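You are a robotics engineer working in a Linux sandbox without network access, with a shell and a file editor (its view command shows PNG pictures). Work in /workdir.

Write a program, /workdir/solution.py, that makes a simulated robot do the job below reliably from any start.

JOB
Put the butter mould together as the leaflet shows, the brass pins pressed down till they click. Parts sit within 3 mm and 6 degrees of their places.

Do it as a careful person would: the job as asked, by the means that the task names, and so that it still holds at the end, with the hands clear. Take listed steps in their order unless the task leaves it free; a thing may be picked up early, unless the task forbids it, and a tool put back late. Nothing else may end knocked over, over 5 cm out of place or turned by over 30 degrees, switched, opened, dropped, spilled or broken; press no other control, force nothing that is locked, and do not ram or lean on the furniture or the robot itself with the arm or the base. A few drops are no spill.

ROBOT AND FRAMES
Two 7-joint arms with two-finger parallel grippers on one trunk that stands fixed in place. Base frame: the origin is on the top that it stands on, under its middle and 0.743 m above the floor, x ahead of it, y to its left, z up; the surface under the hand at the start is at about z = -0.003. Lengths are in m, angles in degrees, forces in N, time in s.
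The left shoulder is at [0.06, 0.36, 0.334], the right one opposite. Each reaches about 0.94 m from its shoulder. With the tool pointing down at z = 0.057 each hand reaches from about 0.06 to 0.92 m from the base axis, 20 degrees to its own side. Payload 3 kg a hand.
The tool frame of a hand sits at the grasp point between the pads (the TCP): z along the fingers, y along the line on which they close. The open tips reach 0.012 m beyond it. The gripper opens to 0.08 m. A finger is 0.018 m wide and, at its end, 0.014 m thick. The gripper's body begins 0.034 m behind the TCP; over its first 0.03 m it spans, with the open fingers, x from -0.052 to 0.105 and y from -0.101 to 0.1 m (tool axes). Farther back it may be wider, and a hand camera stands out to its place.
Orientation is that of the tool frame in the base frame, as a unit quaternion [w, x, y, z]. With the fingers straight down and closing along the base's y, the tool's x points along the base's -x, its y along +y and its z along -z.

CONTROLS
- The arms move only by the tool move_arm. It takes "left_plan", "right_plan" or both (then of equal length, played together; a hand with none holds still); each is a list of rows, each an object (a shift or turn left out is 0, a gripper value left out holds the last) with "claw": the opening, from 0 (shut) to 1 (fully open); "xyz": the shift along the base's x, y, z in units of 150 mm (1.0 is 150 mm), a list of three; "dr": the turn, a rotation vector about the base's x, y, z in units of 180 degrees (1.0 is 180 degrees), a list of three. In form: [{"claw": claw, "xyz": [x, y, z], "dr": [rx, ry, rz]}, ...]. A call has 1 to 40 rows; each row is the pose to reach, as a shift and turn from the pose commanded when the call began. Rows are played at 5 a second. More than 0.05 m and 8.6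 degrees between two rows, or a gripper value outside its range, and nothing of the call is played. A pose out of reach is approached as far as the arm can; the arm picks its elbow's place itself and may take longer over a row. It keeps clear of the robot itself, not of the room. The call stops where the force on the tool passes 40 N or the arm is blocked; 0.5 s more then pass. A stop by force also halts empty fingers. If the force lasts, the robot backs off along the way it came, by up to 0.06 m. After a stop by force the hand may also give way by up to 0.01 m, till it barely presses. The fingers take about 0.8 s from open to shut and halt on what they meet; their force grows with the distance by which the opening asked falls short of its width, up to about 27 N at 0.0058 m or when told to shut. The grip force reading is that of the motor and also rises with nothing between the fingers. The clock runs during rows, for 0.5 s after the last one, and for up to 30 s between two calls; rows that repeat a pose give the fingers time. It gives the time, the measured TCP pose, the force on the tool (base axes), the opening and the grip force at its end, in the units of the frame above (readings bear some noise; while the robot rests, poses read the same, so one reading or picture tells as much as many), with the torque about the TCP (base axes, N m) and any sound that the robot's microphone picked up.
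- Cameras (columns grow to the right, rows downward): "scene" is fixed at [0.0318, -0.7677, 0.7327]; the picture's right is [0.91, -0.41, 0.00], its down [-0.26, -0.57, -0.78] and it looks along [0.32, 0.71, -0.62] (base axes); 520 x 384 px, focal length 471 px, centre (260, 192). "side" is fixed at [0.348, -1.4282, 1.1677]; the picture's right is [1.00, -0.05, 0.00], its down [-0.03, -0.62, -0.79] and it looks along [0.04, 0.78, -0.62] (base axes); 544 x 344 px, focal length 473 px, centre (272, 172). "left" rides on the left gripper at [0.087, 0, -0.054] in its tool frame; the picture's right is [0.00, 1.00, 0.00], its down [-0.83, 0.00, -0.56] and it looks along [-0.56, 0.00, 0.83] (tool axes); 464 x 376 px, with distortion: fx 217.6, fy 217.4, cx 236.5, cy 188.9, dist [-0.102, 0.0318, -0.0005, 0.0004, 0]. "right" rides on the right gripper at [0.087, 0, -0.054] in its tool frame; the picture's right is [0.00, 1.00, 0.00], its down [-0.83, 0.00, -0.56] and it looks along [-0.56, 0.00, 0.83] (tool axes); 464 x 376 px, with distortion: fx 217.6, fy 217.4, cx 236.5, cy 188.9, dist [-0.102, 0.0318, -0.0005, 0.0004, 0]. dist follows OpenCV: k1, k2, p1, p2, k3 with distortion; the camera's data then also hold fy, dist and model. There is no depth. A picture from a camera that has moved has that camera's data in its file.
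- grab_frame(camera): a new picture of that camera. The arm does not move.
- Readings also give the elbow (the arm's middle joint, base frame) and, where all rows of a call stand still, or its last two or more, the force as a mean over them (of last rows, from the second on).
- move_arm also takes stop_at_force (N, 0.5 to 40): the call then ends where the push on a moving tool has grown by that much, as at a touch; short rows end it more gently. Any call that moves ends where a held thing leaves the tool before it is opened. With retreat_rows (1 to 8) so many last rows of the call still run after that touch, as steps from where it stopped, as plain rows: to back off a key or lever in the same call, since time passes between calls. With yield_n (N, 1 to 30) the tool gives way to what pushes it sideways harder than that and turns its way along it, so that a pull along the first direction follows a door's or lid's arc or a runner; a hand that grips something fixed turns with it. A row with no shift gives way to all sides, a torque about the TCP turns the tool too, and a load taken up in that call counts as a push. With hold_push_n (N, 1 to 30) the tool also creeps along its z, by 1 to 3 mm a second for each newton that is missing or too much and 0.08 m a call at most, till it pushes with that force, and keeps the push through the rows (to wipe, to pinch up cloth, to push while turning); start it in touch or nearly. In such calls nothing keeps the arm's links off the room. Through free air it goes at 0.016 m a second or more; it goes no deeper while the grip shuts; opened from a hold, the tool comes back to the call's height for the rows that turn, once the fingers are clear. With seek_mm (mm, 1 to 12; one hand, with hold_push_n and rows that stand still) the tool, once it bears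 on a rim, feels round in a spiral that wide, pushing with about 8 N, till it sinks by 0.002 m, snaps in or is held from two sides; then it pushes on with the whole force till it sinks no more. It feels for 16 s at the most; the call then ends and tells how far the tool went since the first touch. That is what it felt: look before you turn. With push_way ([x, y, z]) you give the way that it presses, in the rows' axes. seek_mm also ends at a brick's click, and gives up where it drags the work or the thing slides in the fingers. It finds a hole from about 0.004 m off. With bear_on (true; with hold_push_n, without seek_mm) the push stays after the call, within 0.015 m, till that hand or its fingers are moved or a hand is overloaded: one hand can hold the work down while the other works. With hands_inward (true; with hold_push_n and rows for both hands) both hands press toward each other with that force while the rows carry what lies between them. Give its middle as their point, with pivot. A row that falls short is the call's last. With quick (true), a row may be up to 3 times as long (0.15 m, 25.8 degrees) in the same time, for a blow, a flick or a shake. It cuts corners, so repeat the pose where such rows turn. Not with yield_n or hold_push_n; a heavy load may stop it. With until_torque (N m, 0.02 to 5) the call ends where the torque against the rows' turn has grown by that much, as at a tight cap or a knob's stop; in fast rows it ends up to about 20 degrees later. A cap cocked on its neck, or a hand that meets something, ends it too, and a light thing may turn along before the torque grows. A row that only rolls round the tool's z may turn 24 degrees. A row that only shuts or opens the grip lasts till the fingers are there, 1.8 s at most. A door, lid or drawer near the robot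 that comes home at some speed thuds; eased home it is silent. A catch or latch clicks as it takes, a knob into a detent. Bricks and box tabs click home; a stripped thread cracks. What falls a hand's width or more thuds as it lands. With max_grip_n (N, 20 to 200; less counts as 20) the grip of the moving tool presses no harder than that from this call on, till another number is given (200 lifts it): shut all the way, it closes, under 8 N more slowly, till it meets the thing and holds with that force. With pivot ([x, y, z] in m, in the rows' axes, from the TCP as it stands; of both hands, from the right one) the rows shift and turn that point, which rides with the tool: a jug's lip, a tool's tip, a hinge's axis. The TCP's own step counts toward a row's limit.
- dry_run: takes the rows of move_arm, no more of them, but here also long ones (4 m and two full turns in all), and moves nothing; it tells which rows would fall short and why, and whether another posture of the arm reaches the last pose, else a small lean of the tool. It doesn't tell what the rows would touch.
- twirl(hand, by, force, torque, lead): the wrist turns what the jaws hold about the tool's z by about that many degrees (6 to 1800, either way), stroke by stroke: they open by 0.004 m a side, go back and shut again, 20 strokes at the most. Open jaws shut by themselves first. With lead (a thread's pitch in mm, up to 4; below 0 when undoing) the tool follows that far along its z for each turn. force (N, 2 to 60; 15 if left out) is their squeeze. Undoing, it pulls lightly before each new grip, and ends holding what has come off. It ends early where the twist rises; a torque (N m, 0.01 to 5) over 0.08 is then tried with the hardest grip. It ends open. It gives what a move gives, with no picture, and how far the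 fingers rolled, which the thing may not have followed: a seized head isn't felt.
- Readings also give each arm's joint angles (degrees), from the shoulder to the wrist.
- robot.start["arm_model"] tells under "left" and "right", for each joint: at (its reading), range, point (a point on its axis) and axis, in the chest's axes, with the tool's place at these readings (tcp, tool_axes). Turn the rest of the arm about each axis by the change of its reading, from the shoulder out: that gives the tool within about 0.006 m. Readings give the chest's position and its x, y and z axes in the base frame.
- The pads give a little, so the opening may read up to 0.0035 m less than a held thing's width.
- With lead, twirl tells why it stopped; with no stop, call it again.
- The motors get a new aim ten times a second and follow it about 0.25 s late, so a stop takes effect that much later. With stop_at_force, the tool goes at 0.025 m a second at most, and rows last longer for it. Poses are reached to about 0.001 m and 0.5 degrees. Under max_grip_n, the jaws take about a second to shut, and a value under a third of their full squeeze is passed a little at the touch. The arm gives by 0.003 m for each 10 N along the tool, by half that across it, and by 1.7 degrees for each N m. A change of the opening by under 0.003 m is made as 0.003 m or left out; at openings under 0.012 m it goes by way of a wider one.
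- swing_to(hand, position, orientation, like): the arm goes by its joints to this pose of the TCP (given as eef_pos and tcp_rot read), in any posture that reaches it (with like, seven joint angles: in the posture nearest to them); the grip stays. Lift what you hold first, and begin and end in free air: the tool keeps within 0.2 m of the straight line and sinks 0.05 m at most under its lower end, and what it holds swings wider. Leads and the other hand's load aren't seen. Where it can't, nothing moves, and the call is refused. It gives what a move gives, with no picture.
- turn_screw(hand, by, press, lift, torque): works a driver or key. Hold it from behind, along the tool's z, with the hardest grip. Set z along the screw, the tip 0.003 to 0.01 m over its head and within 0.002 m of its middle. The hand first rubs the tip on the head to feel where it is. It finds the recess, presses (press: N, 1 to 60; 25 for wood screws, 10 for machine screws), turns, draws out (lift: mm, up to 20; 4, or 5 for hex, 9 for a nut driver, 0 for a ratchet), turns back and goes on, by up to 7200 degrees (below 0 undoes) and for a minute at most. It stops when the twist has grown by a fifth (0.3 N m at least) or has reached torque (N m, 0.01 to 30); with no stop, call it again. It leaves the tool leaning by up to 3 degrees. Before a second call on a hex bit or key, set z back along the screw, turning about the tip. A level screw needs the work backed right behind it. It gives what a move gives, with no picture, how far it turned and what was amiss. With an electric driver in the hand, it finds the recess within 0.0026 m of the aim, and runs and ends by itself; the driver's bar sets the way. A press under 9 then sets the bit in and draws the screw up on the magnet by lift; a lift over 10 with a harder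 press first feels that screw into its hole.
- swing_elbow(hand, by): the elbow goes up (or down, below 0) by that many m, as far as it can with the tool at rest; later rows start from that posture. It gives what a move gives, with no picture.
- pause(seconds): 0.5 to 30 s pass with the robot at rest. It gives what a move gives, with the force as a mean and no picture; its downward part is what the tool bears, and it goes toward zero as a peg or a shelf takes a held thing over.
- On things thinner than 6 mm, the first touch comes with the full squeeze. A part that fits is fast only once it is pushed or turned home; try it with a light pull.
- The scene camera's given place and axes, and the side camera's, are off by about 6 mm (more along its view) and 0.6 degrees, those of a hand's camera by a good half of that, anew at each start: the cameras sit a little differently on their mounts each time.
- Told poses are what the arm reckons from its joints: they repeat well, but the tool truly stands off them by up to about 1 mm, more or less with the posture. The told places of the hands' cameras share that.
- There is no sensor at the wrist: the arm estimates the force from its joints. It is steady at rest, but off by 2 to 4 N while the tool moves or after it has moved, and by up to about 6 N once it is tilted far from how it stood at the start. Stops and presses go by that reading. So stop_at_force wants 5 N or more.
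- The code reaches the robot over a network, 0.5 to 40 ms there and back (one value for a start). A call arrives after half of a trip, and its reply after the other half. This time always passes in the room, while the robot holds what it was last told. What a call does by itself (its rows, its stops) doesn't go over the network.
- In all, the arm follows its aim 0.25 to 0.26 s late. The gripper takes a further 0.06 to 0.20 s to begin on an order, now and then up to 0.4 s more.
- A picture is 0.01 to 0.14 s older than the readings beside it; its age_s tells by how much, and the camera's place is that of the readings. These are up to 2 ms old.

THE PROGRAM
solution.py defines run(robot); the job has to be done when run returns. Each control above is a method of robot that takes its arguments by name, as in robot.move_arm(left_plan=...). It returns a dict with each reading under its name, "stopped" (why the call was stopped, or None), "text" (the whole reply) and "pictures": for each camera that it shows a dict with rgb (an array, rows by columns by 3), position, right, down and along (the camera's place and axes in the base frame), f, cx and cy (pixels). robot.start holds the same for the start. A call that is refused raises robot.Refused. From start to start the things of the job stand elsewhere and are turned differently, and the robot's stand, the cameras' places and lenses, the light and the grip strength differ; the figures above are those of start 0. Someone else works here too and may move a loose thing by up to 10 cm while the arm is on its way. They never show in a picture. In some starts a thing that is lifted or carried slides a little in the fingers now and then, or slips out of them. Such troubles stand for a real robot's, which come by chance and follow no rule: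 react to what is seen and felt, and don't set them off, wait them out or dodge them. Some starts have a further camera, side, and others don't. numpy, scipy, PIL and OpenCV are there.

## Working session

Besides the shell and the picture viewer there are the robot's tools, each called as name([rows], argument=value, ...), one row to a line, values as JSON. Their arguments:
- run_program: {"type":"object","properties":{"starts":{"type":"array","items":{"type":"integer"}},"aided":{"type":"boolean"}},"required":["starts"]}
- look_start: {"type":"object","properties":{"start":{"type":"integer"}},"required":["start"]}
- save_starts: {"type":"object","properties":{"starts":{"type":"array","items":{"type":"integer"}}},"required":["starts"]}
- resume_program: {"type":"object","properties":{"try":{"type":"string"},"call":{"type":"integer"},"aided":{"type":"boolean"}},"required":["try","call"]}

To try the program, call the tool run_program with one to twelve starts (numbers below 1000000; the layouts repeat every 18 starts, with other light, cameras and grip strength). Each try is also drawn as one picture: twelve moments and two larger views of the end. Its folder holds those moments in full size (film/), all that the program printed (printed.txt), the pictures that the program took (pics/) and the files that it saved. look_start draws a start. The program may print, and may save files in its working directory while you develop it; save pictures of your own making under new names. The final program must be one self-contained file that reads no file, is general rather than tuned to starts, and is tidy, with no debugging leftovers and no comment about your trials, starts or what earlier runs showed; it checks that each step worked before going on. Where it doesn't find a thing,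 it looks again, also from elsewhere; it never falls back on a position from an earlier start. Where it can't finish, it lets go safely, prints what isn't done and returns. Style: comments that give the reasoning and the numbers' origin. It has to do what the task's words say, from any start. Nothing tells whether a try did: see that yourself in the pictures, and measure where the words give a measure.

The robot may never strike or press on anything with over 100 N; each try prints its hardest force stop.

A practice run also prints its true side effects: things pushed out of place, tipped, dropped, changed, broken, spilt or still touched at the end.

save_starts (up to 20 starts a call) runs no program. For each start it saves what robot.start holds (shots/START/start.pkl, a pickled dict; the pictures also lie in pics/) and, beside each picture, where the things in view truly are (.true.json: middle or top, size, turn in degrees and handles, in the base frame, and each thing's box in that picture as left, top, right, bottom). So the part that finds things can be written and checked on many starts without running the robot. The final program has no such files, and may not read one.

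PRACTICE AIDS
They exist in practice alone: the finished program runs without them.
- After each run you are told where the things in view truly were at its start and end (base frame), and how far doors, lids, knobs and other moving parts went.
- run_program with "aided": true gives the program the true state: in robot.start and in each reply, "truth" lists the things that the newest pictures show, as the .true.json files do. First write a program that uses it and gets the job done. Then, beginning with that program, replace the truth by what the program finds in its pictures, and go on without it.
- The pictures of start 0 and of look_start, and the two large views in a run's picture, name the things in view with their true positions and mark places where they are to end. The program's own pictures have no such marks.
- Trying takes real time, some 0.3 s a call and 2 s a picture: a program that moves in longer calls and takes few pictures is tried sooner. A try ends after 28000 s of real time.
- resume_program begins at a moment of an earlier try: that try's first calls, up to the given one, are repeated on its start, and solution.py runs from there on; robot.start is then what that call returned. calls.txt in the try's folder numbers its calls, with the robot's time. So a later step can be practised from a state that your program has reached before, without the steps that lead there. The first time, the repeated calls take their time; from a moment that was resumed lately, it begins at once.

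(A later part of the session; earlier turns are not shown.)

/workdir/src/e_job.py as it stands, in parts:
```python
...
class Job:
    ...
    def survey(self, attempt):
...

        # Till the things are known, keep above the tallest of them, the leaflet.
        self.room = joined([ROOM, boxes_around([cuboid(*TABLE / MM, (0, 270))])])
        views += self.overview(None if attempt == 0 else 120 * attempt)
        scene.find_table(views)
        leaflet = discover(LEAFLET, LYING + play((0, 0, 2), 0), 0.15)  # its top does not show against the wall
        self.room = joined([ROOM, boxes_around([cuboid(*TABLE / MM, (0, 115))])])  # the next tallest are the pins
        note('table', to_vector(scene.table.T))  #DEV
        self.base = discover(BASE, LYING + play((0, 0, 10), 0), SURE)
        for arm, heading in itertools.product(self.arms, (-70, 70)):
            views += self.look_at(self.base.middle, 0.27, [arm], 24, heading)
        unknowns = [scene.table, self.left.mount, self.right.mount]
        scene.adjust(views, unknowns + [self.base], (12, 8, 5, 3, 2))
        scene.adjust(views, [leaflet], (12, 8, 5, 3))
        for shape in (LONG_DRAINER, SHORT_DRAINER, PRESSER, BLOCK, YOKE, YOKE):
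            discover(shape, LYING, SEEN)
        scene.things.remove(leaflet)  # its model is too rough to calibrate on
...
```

View /workdir/dev/a.png

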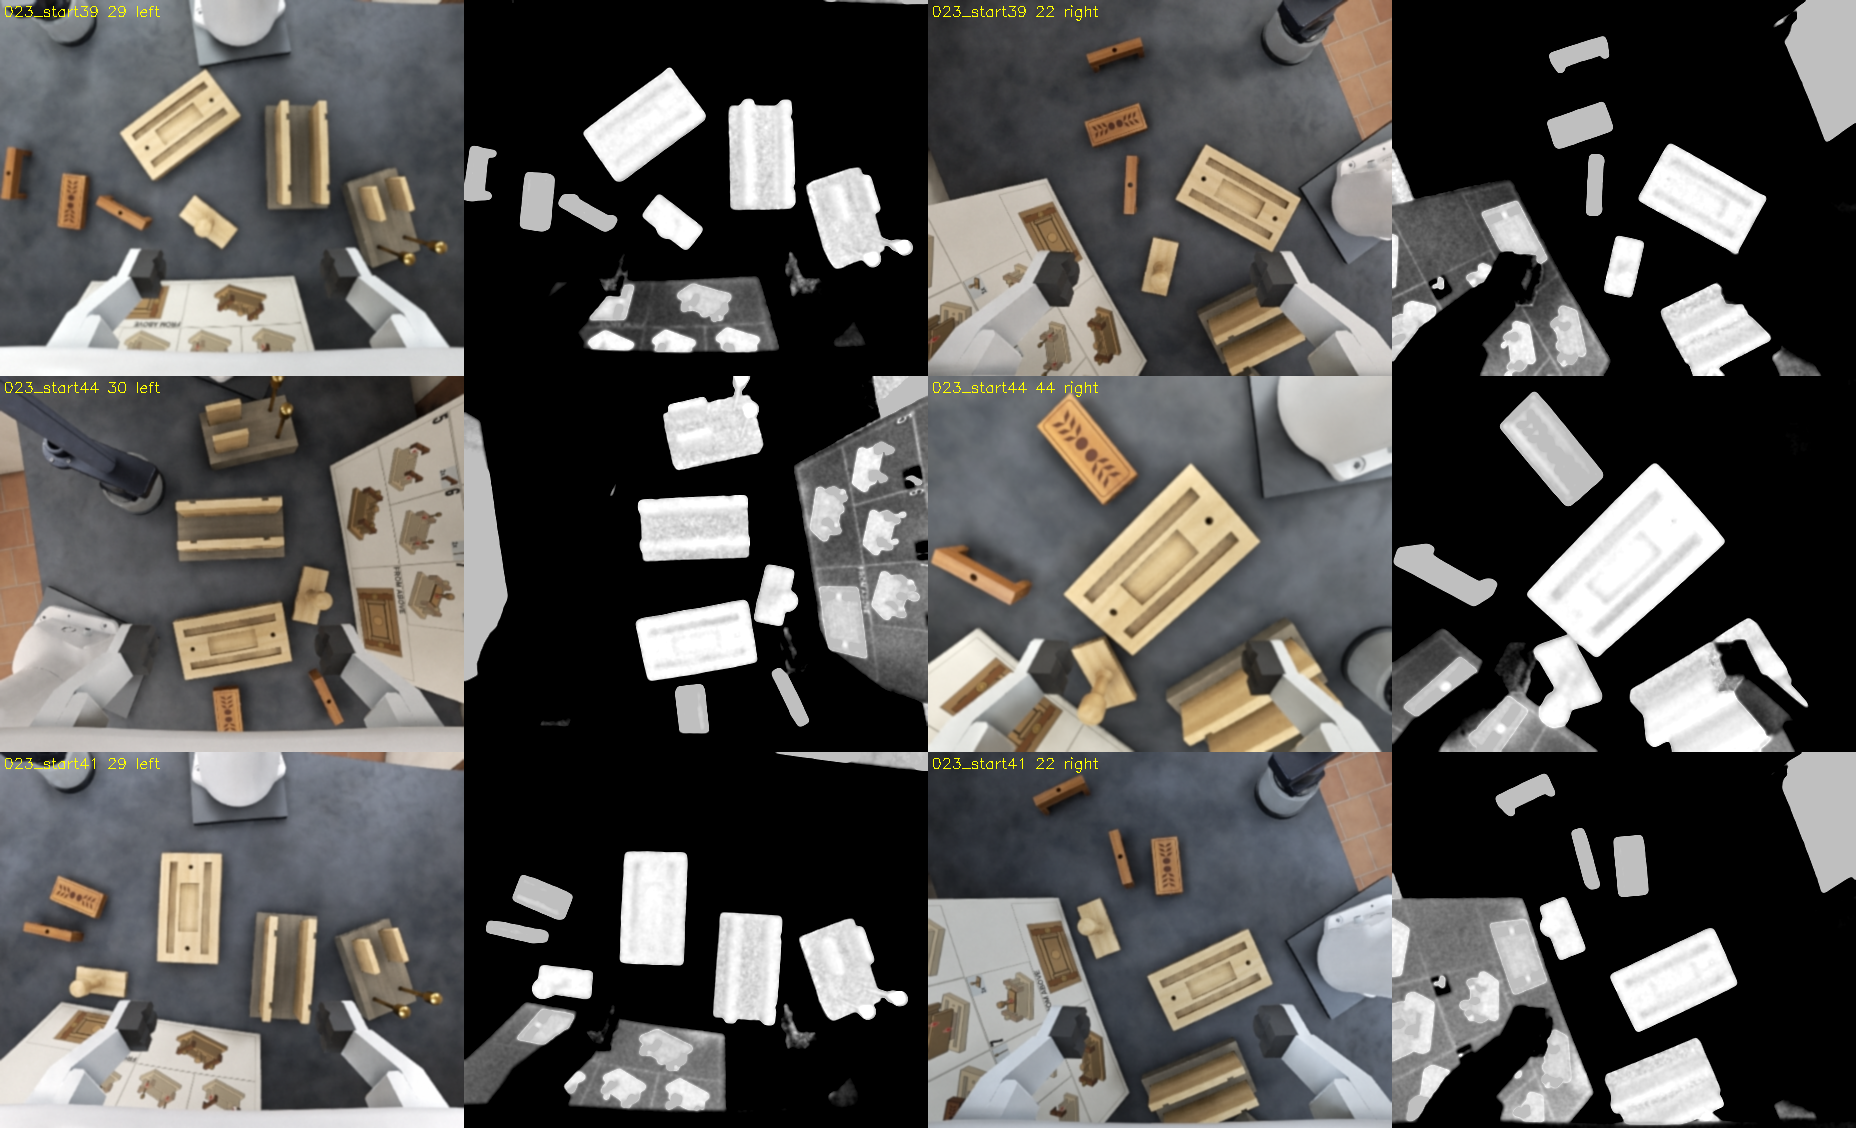

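```bash
cd /workdir; sed -n 330,774p src/e_job.py
```

```text
        good = clear & (T[:, 0, 3] > 0.15) & (abs(off).min(0) < 0.22)
        return places[good][norm(off, axis=0)[good].argsort()]

    def plan(self, parts, seats):
        """The cheapest carry of one of the parts to a seat, or to a spot from where that is easy.

        Where no hand has room at a part or at a seat, it is a shift of the part, its drainer or the mould.
        """
        shape, table = parts[0].shape, self.scene.table
        tools, widths, costs, plain = grasps(shape)
        if parts[0].parent in self.arms:  # only the grasp that it has will do for this carry
            part, arm = parts[0], parts[0].parent
            tools, widths, costs = np.r_[tools, [inv(part.local)]], np.r_[widths, arm.opening], np.r_[costs, 0]
            plain = np.r_[plain, False]
            takes = {(arm, part): (np.r_[np.full(len(costs) - 1, np.inf), 0], np.zeros((len(costs), 7)))}
        else:
            takes = {(arm, part): self.reach(arm, part, part.T, tools, widths) for arm in self.arms for part in parts}
            for part in parts:
                if all(np.isinf(takes[arm, part][0].min()) for arm in self.arms):
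                    if part.parent is not table and part.T[2, 2] > 0.9:
                        return self.plan_drag(part.parent, part.rest, shape)
                    if all(np.isinf(take.min()) for take, _ in takes.values()):
                        return self.plan_nudge(part)

        def puts(support, spot):
            T, usable = support.T @ spot, widths
            if shape is PIN and support is self.base:  # it goes in as far as its catch, held by its head
                T, usable = raised(T, CATCH), np.where(widths > 0.012, widths, np.nan)
            return {arm: self.reach(arm, parts[0], T, tools, usable) for arm in self.arms}

        def carries(support, spot, put, extra):
            for (arm, part), (take, starts) in takes.items():
                total = costs + take + put[arm][0] + extra
                k = total.argmin()
                yield Carry(total[k], arm, part, tools[k], widths[k], starts[k], support, spot, put[arm][1][k])

        options, seating = [], {arm: np.full(len(costs), np.inf if seats else 0) for arm in self.arms}
        for seat in seats:
            ways = [(seat @ E, puts(self.base, seat @ E)) for E in equal_turns(shape)]
            if all(np.isinf(put[arm][0].min()) for _, put in ways for arm in self.arms) and len(takes) > 1:
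                return self.plan_drag(self.base, seat, shape)
            for spot, put in ways:
                options += carries(self.base, spot, put, 0)
                seating = {arm: np.minimum(seating[arm], put[arm][0]) for arm in self.arms}
        upright = all(part.T[2, 2] > 0.9 for part in parts) and shape is not PIN
        rests = [rest @ E for rest in resting_poses(shape)[:1 if upright else None]
                 for E in equal_turns(shape)[:1 if shape is PIN or abs(rest[2, 2]) > 0.9 else None]]
        useful = plain | np.isfinite([take for take, _ in takes.values()] + list(seating.values())).any(0)
        widths, places, stops = np.where(useful, widths, np.nan), self.free_places(parts[0]), []
        for count in range(5):
            if not len(places) or any(option.cost < DETOUR + 2 + count * (0 if upright else DETOUR) for option in options):
                break
            spots = [places[0] @ turn("z", yaw) @ rest for rest in rests for yaw in range(0, 360, 60)]
            stops += [(spot, puts(table, spot)) for spot in spots]
            places = places[norm(places - places[0], axis=(1, 2)) > 0.12]
            onward = seating  # for each arm and grasp, the least cost from there to a seat
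            for _ in range(3):  # turning a part over can take that many stops
                extras = [DETOUR + min((costs + put[arm][0] + onward[arm]).min() for arm in self.arms) for _, put in stops]
                for (_, put), extra in zip(stops, extras):
                    onward = {arm: np.minimum(onward[arm], put[arm][0] + extra) for arm in self.arms}
            for (spot, put), extra in zip(stops, extras):
                options += carries(table, spot, put, extra)
        if any(np.isfinite(option.cost) for option in options):
            return min(options, key=lambda option: option.cost)
        if parts[0].parent is table:
            return self.plan_nudge(parts[0])
        raise Setback(f"no way was found to bring the {shape.name} to its seat")

    def plan_drag(self, support, slot, shape):
        """A drag of a drainer or the mould, by a part that sits in it, that makes room for a hand at the slot.

        It stays within 4 cm and 24 degrees of where it was found: the job allows 5 cm and 30.
        """
        table = self.scene.table
        handles = [t for t in self.scene.group(support) if t.shape in (BLOCK, SIDE, END, PIN) and t.T[2, 2] > 0.995]
        shifts = [np.zeros(3)] + [turn("z", a)[:3, 0] * r for a in range(0, 360, 20) for r in (0.02, 0.04)]
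        drags = [pose(shift) @ turn("z", a) for shift in shifts for a in range(-24, 25, 12)]
        untried = [drag for drag in drags if all(differs(drag, done, 0.01, 6) for done in support.drags)]
        spots = support.local @ inv(support.drags[-1]) @ untried
        others = self.surroundings(support)
        gaps = clearance(moved(table.T @ np.r_[spots, [support.local]], support.shape.boxes), others)
        spots = spots[gaps[:-1] >= min(6 * MM, gaps[-1])]
        tools, widths, costs, _ = grasps(shape)
        upright = (costs == 0) & (tools[:, 2, 2] < -0.9)
        width = widths[upright].min()
        hands = [moved(table.T @ spots @ slot @ tool, hand_boxes(width + SPARE))
                 for tool in tools[upright & (widths < width + MM)]]
        room = np.max([clearance(hand, joined([others, moved(table.T, ROOM)]), 0.2) for hand in hands], 0)
        for spot in spots[np.argsort(-room)[:12]]:
            options, before = [], (support.rest, support.offset)
            for part, arm in itertools.product(handles, self.arms):
                tools, widths, costs, _ = grasps(part.shape)
                take, starts = self.reach(arm, part, part.T, tools, widths)
                support.put(table, spot, LYING)
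                put, ends = self.reach(arm, part, part.T, tools, widths)
                support.rest, support.offset = before
                total = costs + take + put + 20 * part.shape.is_round  # a pin cannot steer
                total[abs(starts - ends).max(1) > 1] = np.inf  # no change of posture under way
                k = total.argmin()
                options.append(Drag(total[k], arm, part, tools[k], widths[k], starts[k], spot))
            if any(np.isfinite(option.cost) for option in options):
                return min(options, key=lambda option: option.cost)
        raise Setback(f"there is no room for a hand at the {support.shape.name}")

    def plan_nudge(self, part):
        """A slide of a loose part by 2 to 8 cm (farther, it may stray): to where it can be gripped, or towards room."""
        free = KDTree((self.scene.table.T @ self.free_places(part))[:, :3, 3] - part.middle)
        others, (tools, widths, costs, _), ways = self.surroundings(part), grasps(part.shape), []
        for angle in range(0, 360, 15):
            shifts = np.outer(np.arange(9) * 0.01, turn("z", angle)[:3, 0])
            gaps = clearance(moved(np.array([pose(shift) for shift in shifts]), part.boxes), others)
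            count = np.sum(np.minimum.accumulate(gaps) > min(gaps[0], 0) - 3 * MM)
            if count > 2:
                k = 2 + (gaps + norm(shifts, axis=1) / 4)[2:count].argmax()
                takes = [costs + self.reach(arm, part, pose(shifts[k]) @ part.T, tools, widths)[0] for arm in self.arms]
                ways.append((min(np.min(takes), 8) + 30 * (free.query(shifts[k])[0] - gaps[k]), angle, shifts[k]))
        tips, costs = touches(0, 14, 27, 40, 55)
        fingers, steps, options = some(hand_boxes(0), 0, 6), np.arange(0, 0.12, 0.002), []
        for worth, _, shift in sorted(ways):
            if any(option.cost < worth + 3 for option in options):
                break
            for on_top, back in ((True, np.array([0, 0, 1])), (False, -unit(shift))):
                # Each way of holding the hand, backed off from the part's middle till it is just clear of it.
                tools = np.array([pose(part.middle + back * step) for step in steps]) @ tips[:, None]
                clear = clearance(moved(tools.reshape(-1, 4, 4), fingers), part.boxes, 0.01).reshape(len(tips), -1) > MM
                tools = inv(part.T) @ tools[np.arange(len(tips)), clear.argmax(1)]
                # Under the tips, a round part would roll, and one that lies on something would drag that along.
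                extra = worth + (8 * (part.shape.is_round or part.parent is not self.scene.table) if on_top else 2)
                for arm in self.arms:
                    (first, starts), (last, ends) = (self.reach(arm, part, T, tools, 0 * costs)
                                                     for T in (part.T, pose(shift) @ part.T))
                    total = np.where(abs(starts - ends).max(1) < 1, costs + first + last + extra, np.inf)
                    k = total.argmin()
                    options.append(Nudge(total[k], arm, part, part.T @ tools[k], starts[k], shift, on_top))
        if all(np.isinf(option.cost) for option in options):
            raise Setback(f"no hand can get at the {part.shape.name}")
        return min(options, key=lambda option: option.cost)

    # -- handling -----------------------------------------------------------

    def check_grip(self, arm):
        """Notice that the load has left the fingers: no part is thinner than 7 mm."""
        part = self.load(arm)
        if part and arm.opening < 0.005:
            self.doubtful[part] = np.r_[part.middle[:2], 0.04]  # about half the mould's height
            self.confirmed.clear()
            part.put(*self.origins[part])  # it may well have fallen back there
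            raise Setback(f"the {part.shape.name} slipped out of the fingers")

    def grip(self, carry):
        arm, part, scene = carry.arm, carry.part, self.scene
        ground, planned = part if part.parent is scene.table else part.parent, part.T
        self.travel(arm, carry.start)
        opening = min(carry.width + SPARE, 0.08)
        arm.set_opening(opening)
        for height in (0.05, 0.03):  # at 0.03 the fingertips are still over the part
            view = self.observe(arm, ground)
            if part is not ground:
                scene.adjust([view], [ground, part], (4, 3, 2))
            scene.check_grooves(part, [view])
            match, count = scene.match([part], [view])
            note('aim', part, match, count)  #DEV
            if match < 0.25 and count > 30:
                raise self.doubt(part, arm.failure(part.T @ carry.grasp, f"does not see the {part.shape.name}"))
            target = part.T @ carry.grasp
            if (differs(planned, part.T, 0.012, 8)
                    or clearance(moved(target[None], hand_boxes(opening)), self.obstacles(arm, 0)) < -4 * MM):
                raise Setback(f"things near the {part.shape.name} have been moved")
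            arm.rehearse(target)
            arm.move(raised(target, height), 0.015)
        arm.move(target, 0.005, stop_at_force=TOUCH)
        if differs(arm.T, target, 3 * MM, 3):
            raise self.doubt(part, arm.failure(target, f"met something on the way to the {part.shape.name}"))
        arm.set_opening(0)
        if abs(arm.opening - carry.width) > 0.0045:  # the pads give by up to 3.5 mm
            arm.set_opening(opening)
            raise self.doubt(part, arm.failure(target, f"missed the {part.shape.name}"))

    def ungrip(self, arm):
        """Open and rise; where a yoke's leg is over a finger, draw the fingers out first."""
        arm.set_opening(arm.opening + SPARE)
        rising = moved(np.array([raised(arm.T, height) for height in (0.015, 0.03, 0.05)]), hand_boxes(arm.opening))
        if clearance(rising, self.obstacles(arm, 0)).min() < -3 * MM:
            arm.move(arm.T @ pose((0, 0, -0.045)), 0.005, stop_at_force=2 * TOUCH)
        arm.move(raised(arm.T, 0.06), 0.01)

    def drag(self, carry):
        """Slide what the part sits in over the table to the spot."""
        arm, support, table = carry.arm, carry.part.parent, self.scene.table
        self.grip(carry)
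        hold, home = inv(support.T) @ arm.T, support.local @ inv(support.drags[-1])
        target = table.T @ carry.spot @ hold
        arm.move(raised(target, (arm.T - target)[2, 3]), 0.002, stop_at_force=2 * TOUCH)
        support.put(table, inv(table.T) @ arm.T @ inv(hold), LYING)
        support.drags.append(inv(home) @ support.local)
        self.ungrip(arm)
        self.observe(arm, support)
        support.drags[-1] = inv(home) @ support.local  # it has some play on the part

    def nudge(self, nudge):
        arm = nudge.arm
        self.travel(arm, nudge.start)
        arm.rehearse(nudge.tool)
        arm.set_opening(0)
        arm.move(raised(nudge.tool, -0.01 * nudge.on_top), 0.004, stop_at_force=TOUCH)
        how = {"hold_push_n": TOUCH, "push_way": [0, 0, -1]} if nudge.on_top else {"stop_at_force": TOUCH}
        arm.move(pose(nudge.shift) @ arm.T, 0.004, **how)
        arm.failures.append(nudge.tool)  # should the part have stayed, another way is tried
        self.doubtful[nudge.part] = nudge.part.middle + nudge.shift

    def take(self, carry):
        arm, part = carry.arm, carry.part
        self.grip(carry)
        # The pads centre the part as planned; along them it stays as the hand has met it.
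        error = to_vector(inv(arm.T) @ part.T @ carry.grasp) * (1, 0, 1, 0, 1, 0)
        self.origins[part] = (part.parent, part.local, part.freedom)
        part.put(arm, from_vector(error) @ inv(carry.grasp), HELD)
        arm.move(raised(arm.T, 0.03), 0.005)  # gently out of its slot
        arm.move(raised(arm.T, HOVER - 0.03), 0.015)
        self.check_grip(arm)

    def aim(self, arm, view, again):
        """Settle how the load hangs over the mould, by a second picture if one will not do, and check the mould."""
        scene, part, views = self.scene, self.load(arm), [view]
        if again or arm.T[2, 2] > -0.7 or scene.match([part], views)[0] < GOOD:
            views += self.look_across(arm)
            self.check_grip(arm)
            scene.adjust(views, [self.base] + views[1:], (4, 3, 2))
            scene.follow(part, views)
            note('across', len(views), part, self.base, views[-1], views[-1].T[:3, 2] @ arm.T[:3, 1], scene.match([part], views[-1:]))  #DEV
        self.inspect(views)

    def lead_in(self, part, spot):
        """Poses, in the seat's frame, that a part passes on its way home. The last is 4 mm too deep."""
        if part.shape is SIDE:
            # One end first: that end, 8 mm lower than the other, dips in with 2 mm
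            # to spare and slides up to the slot's end, which lines up the other.
            return [place_mm(x, 0, 6.3) @ turn("y", 2.7) for x in (-2, 0.8)] + [place_mm(0.6, 0, -4)]
        if part.shape is PIN:
            # Through the yoke's hole, where that is; then the pin draws the loose yoke over the base's hole.
            holes = [(inv(spot) @ yoke.local)[:2, 3] / MM for yoke in self.seated if yoke.shape is YOKE]
            return [place_mm(*min(holes, key=norm), z) for z in (90, 62)] + [place_mm(0, 0, z) for z in (30, -4)]
        return [place_mm(0, 0, -4)]

    def put(self, carry):
        """Lower the load into its spot till it touches. If that is too early, lift, look and aim again."""
        arm, part, support, spot = carry.arm, carry.part, carry.support, carry.spot
        planned, seating = support.T, support is self.base
        self.travel(arm, carry.end)

        def over(height, lead=pose()):
            T = raised(support.T @ spot @ lead @ inv(part.local), height)
            return pose(np.cross(T[:3, 1], (0, 0, along * MM)) + T[:3, 1] * across * MM) @ T

        heights = np.arange(0.006, HOVER, 0.002)
        rising = moved(np.array([raised(support.T @ spot, h) for h in heights]), part.shape.boxes)
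        entry = heights[np.argmax(clearance(rising, self.obstacles(arm, 0)) > 5 * MM)]
        for attempt, (along, across) in enumerate(PECKS[:1] + PECKS):
            view = self.observe(arm, support)
            if differs(planned, support.T, 0.012, 5):
                raise Setback("the mould has been moved")
            if attempt and seating:
                self.aim(arm, view, attempt > 1)
            arm.rehearse(over(-4 * MM))
            arm.move(over(entry), 0.005, stop_at_force=2 * TOUCH)
            if attempt == 0:
                continue  # the deciding picture is the one from just above the spot
            arm.clicked = False
            self.confirmed.clear()
            for target in [over(0, lead) for lead in self.lead_in(part, spot)] if seating else [over(-4 * MM)]:
                arm.move(target, 0.002, stop_at_force=TOUCH)
                if arm.readings["stopped"] and part.shape is PIN:
                    break
            self.check_grip(arm)
            short = (arm.T - over(0))[2, 3]
            note('short', short * 1000, attempt, part)  #DEV
            if short < (HOME.get(part.shape, 6) if seating else 10) * MM:
                part.put(support, spot, SLOTTED if seating else LYING)
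                return self.ungrip(arm)
            arm.move(raised(arm.T, entry - short), 0.01)
        raise arm.failure(arm.T, f"did not get the {part.shape.name} into its place")

    def press(self, pin):
        """Press the pin down with the shut fingertips, harder step by step, till it clicks."""
        tips, costs = touches(0, 14, 27)
        tools = raised(tips, PIN.corners[:, 2].max())
        options = []
        for arm in self.arms:
            cost, q = self.reach(arm, pin, pin.T, raised(tools, CATCH), np.zeros(len(tools)))
            options += zip(cost + costs + abs(q - arm.joints).max(1), tools, q, itertools.repeat(arm))
        cost, tool, q, arm = min(options, key=lambda option: option[0])
        if np.isinf(cost):
            raise Setback("no hand has room to press the pin")
        self.travel(arm, q)
        self.inspect([self.observe(arm, self.base)])
        home = pin.T @ tool
        arm.rehearse(raised(home, -6 * MM))  # under the full push the arm's aim lies that low
        arm.set_opening(0)
        arm.move(raised(home, CATCH + 0.008), 0.015)
        arm.clicked, unloaded = False, arm.force
        arm.move(raised(home, -2 * MM), 0.002, stop_at_force=TOUCH)
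        for _ in range(14):
            if arm.clicked or norm(arm.force - unloaded) > PRESS:
                break
            arm.move(raised(arm.T, -1.5 * MM), MM)
        proud = (arm.T - home)[2, 3]
        note('press', arm.hand, arm.clicked, proud * 1000, to_vector(inv(DOWN) @ tool))  #DEV
        arm.move(raised(arm.T, 0.05), 0.01)
        arm.set_opening(0.05)
        if not arm.clicked and abs(proud) > CATCH / 2:
            if not 0 < proud < HOME[PIN] * MM:  # it is not in the base's hole after all
                self.unseat(pin)
                self.doubt(pin)
            raise arm.failure(home, "did not make the pin click")
        self.unpressed.remove(pin)

    def inspect(self, views, newest=None):
        """Doubt each part of the mould that could be out of place and does not show in it.

        Those are the newest, a side till a yoke holds it, and the yokes, which can slide along the sides.
        """
        yoked = any(part.shape is YOKE for part in self.seated)
        for part in self.seated:
            loose = part is newest or part.shape is YOKE or (part.shape is SIDE and not yoked)
            if loose and part not in self.confirmed:
                self.scene.adjust(views, [part], (5, 3, 2) if part.shape is YOKE else (2, 2))
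                match, count = self.scene.match([part], views)
                if part is newest or match < SEEN: note('seat', part, match, count)  #DEV
                if match < SEEN and (count > 30 * len(views) or part is newest):
                    self.doubt(part)
        if self.doubtful and not newest:
            raise Setback("a part of the mould seems to have moved")

    def rise(self):
        """Bring the hands straight up out of the work."""
        for arm in self.arms:
            missing = self.scene.table.T[2, 3] + 0.2 - arm.T[2, 3]
            if missing > 0.01:
                arm.move(raised(arm.T, min(missing, HOVER)), 0.02)

    def advance(self):
        """Clear up one doubt, or make one press, carry or shift towards the first step that is not done."""
        if self.doubtful:
            thing, centre = next(iter(self.doubtful.items()))
            self.seek(thing, centre)
            self.confirmed.add(thing)
            return self.doubtful.pop(thing)
        if self.unpressed:
            return self.press(*self.unpressed)
        shape, seats = self.missing()[0]
        for arm in self.arms:
            if self.load(arm) and self.load(arm).shape is not shape:  # an earlier step has come undone
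                return self.let_go(arm)
        parts = [t for t in self.scene.things if t.shape is shape and t not in self.seated]
        begun = [part for part in parts if part in self.origins]
        carry = self.plan([part for part in begun if part.parent in self.arms] or begun or parts, seats)
        arm, part = carry.arm, carry.part
        note('plan', arm.hand, part, carry.cost, type(carry).__name__, *((carry.shift, carry.on_top, carry.tool[2, 2]) if isinstance(carry, Nudge) else (carry.width, (part.T @ carry.grasp)[2, 2], (carry.spot @ carry.grasp)[2, 2], 'seat' if getattr(carry, 'support', 0) is self.base else 'TABLE', carry.spot[:3, 3], carry.spot[2, :3])))  #DEV
        if isinstance(carry, Drag):
            return self.drag(carry)
        if isinstance(carry, Nudge):
            return self.nudge(carry)
        if not self.load(arm):
            self.take(carry)
        self.put(carry)
        if carry.support is self.base:
            self.seated.append(part)
            if shape is not PIN:
                self.inspect([self.observe(arm, self.base)], part)
            elif not arm.clicked:
                self.unpressed.add(part)

    def persist(self, tries, step, *arguments):
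        """Do a step, beginning it anew after a setback. The last try's setback is passed on."""
        for left in reversed(range(tries)):
            try:
                return step(*arguments)
            except (Setback, self.robot.Refused) as setback:
                note('SETBACK', str(setback))  #DEV
                reason = setback
            try:
                for arm in self.arms:
                    self.check_grip(arm)
            except Setback as slip:
                reason = slip
            if not left:
                raise reason
            print(f"Setback: {reason}.")
            self.rise()

    def missing(self):
        """The leaflet's steps that are still to do, each with its empty seats."""
        steps = [(shape, [seat for seat in seats if not any(
            part.shape is shape and norm((part.rest - seat)[:3, 3]) < 0.01 for part in self.seated)])
            for shape, seats in STEPS]
        return [step for step in steps if step[1]]

    def assemble(self):
        for _ in range(70):  # ten parts, and room for detours and repairs
            if self.doubtful or self.unpressed or self.missing():
                self.persist(6, self.advance)
                self.rise()

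    def let_go(self, arm):
        """Set a load down on a free spot, or else on whatever is under it."""
        with suppress(Setback, self.robot.Refused):
            self.put(self.plan([self.load(arm)], []))
        if self.load(arm):
            arm.move(raised(arm.T, -arm.T[2, 3]), 0.005, stop_at_force=TOUCH)
            self.load(arm).hand_to(self.scene.table, LYING)
            self.ungrip(arm)
        self.rise()

    def finish(self):
        """Empty the hands and take them away from the mould."""
        for arm in self.arms:
            if self.load(arm):
                self.let_go(arm)
        self.rise()
        for arm in self.arms:
            with suppress(Setback):
                if not arm.parked:
                    self.park(arm, self.base.boxes)


def run(robot):
    job = Job(robot)
    for attempt in range(4):
        try:
            job.survey(attempt)
            break
        except (Setback, robot.Refused) as setback:
            print(f"Setback: {setback}.")
    else:
        print("Not done: nothing was put together, since not all things were found.")
        return
    if SURVEY_ONLY: return  #DEV
    try:
        job.assemble()
    except (Setback, robot.Refused) as setback:
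        print(f"Giving up: {setback}.")
    job.finish()
    left = [f"placing the {shape.name}" for shape, _ in job.missing()] + ["pressing a pin home" for _ in job.unpressed]
    left += [f"checking the {thing.shape.name}" for thing in job.doubtful if thing in job.seated]
    print(f"Not done: {', '.join(left)}." if left else "The butter mould is put together.")
```

```bash
cd /workdir; cat build.sh; grep -n SURVEY_ONLY src/*; sed -i 's/self.base = discover(BASE, LYING + play((0, 0, 10), 0), SURE)/self.base = discover(BASE, LYING + play((0, 0, 10), 0), GOOD)/' src/e_job.py; ./build.sh dev "SURVEY_ONLY=True"; tail -3 solution.py
```

```text
#!/bin/bash
# build.sh dev [extra python] | final
cd /workdir/src
if [ "$1" = final ]; then cat a_geom.py b_shapes.py c_vision.py d_arm.py e_job.py | grep -v '#DEV$' > ../solution.py
else (cat a_geom.py b_shapes.py c_vision.py d_arm.py e_job.py z_rec.py; echo "SURVEY_ONLY=False"; echo "$2") > ../solution.py; fi
python -m py_compile ../solution.py && wc -l ../solution.py
src/e_job.py:766:    if SURVEY_ONLY: return  #DEV
2054 ../solution.py
        _pk.dump(LOG, open('log.pkl', 'wb')); _pk.dump(STATE, open('state.pkl', 'wb')); open('notes.txt', 'w').write('\n'.join(TXT) + '\n')
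SURVEY_ONLY=False
SURVEY_ONLY=True
```

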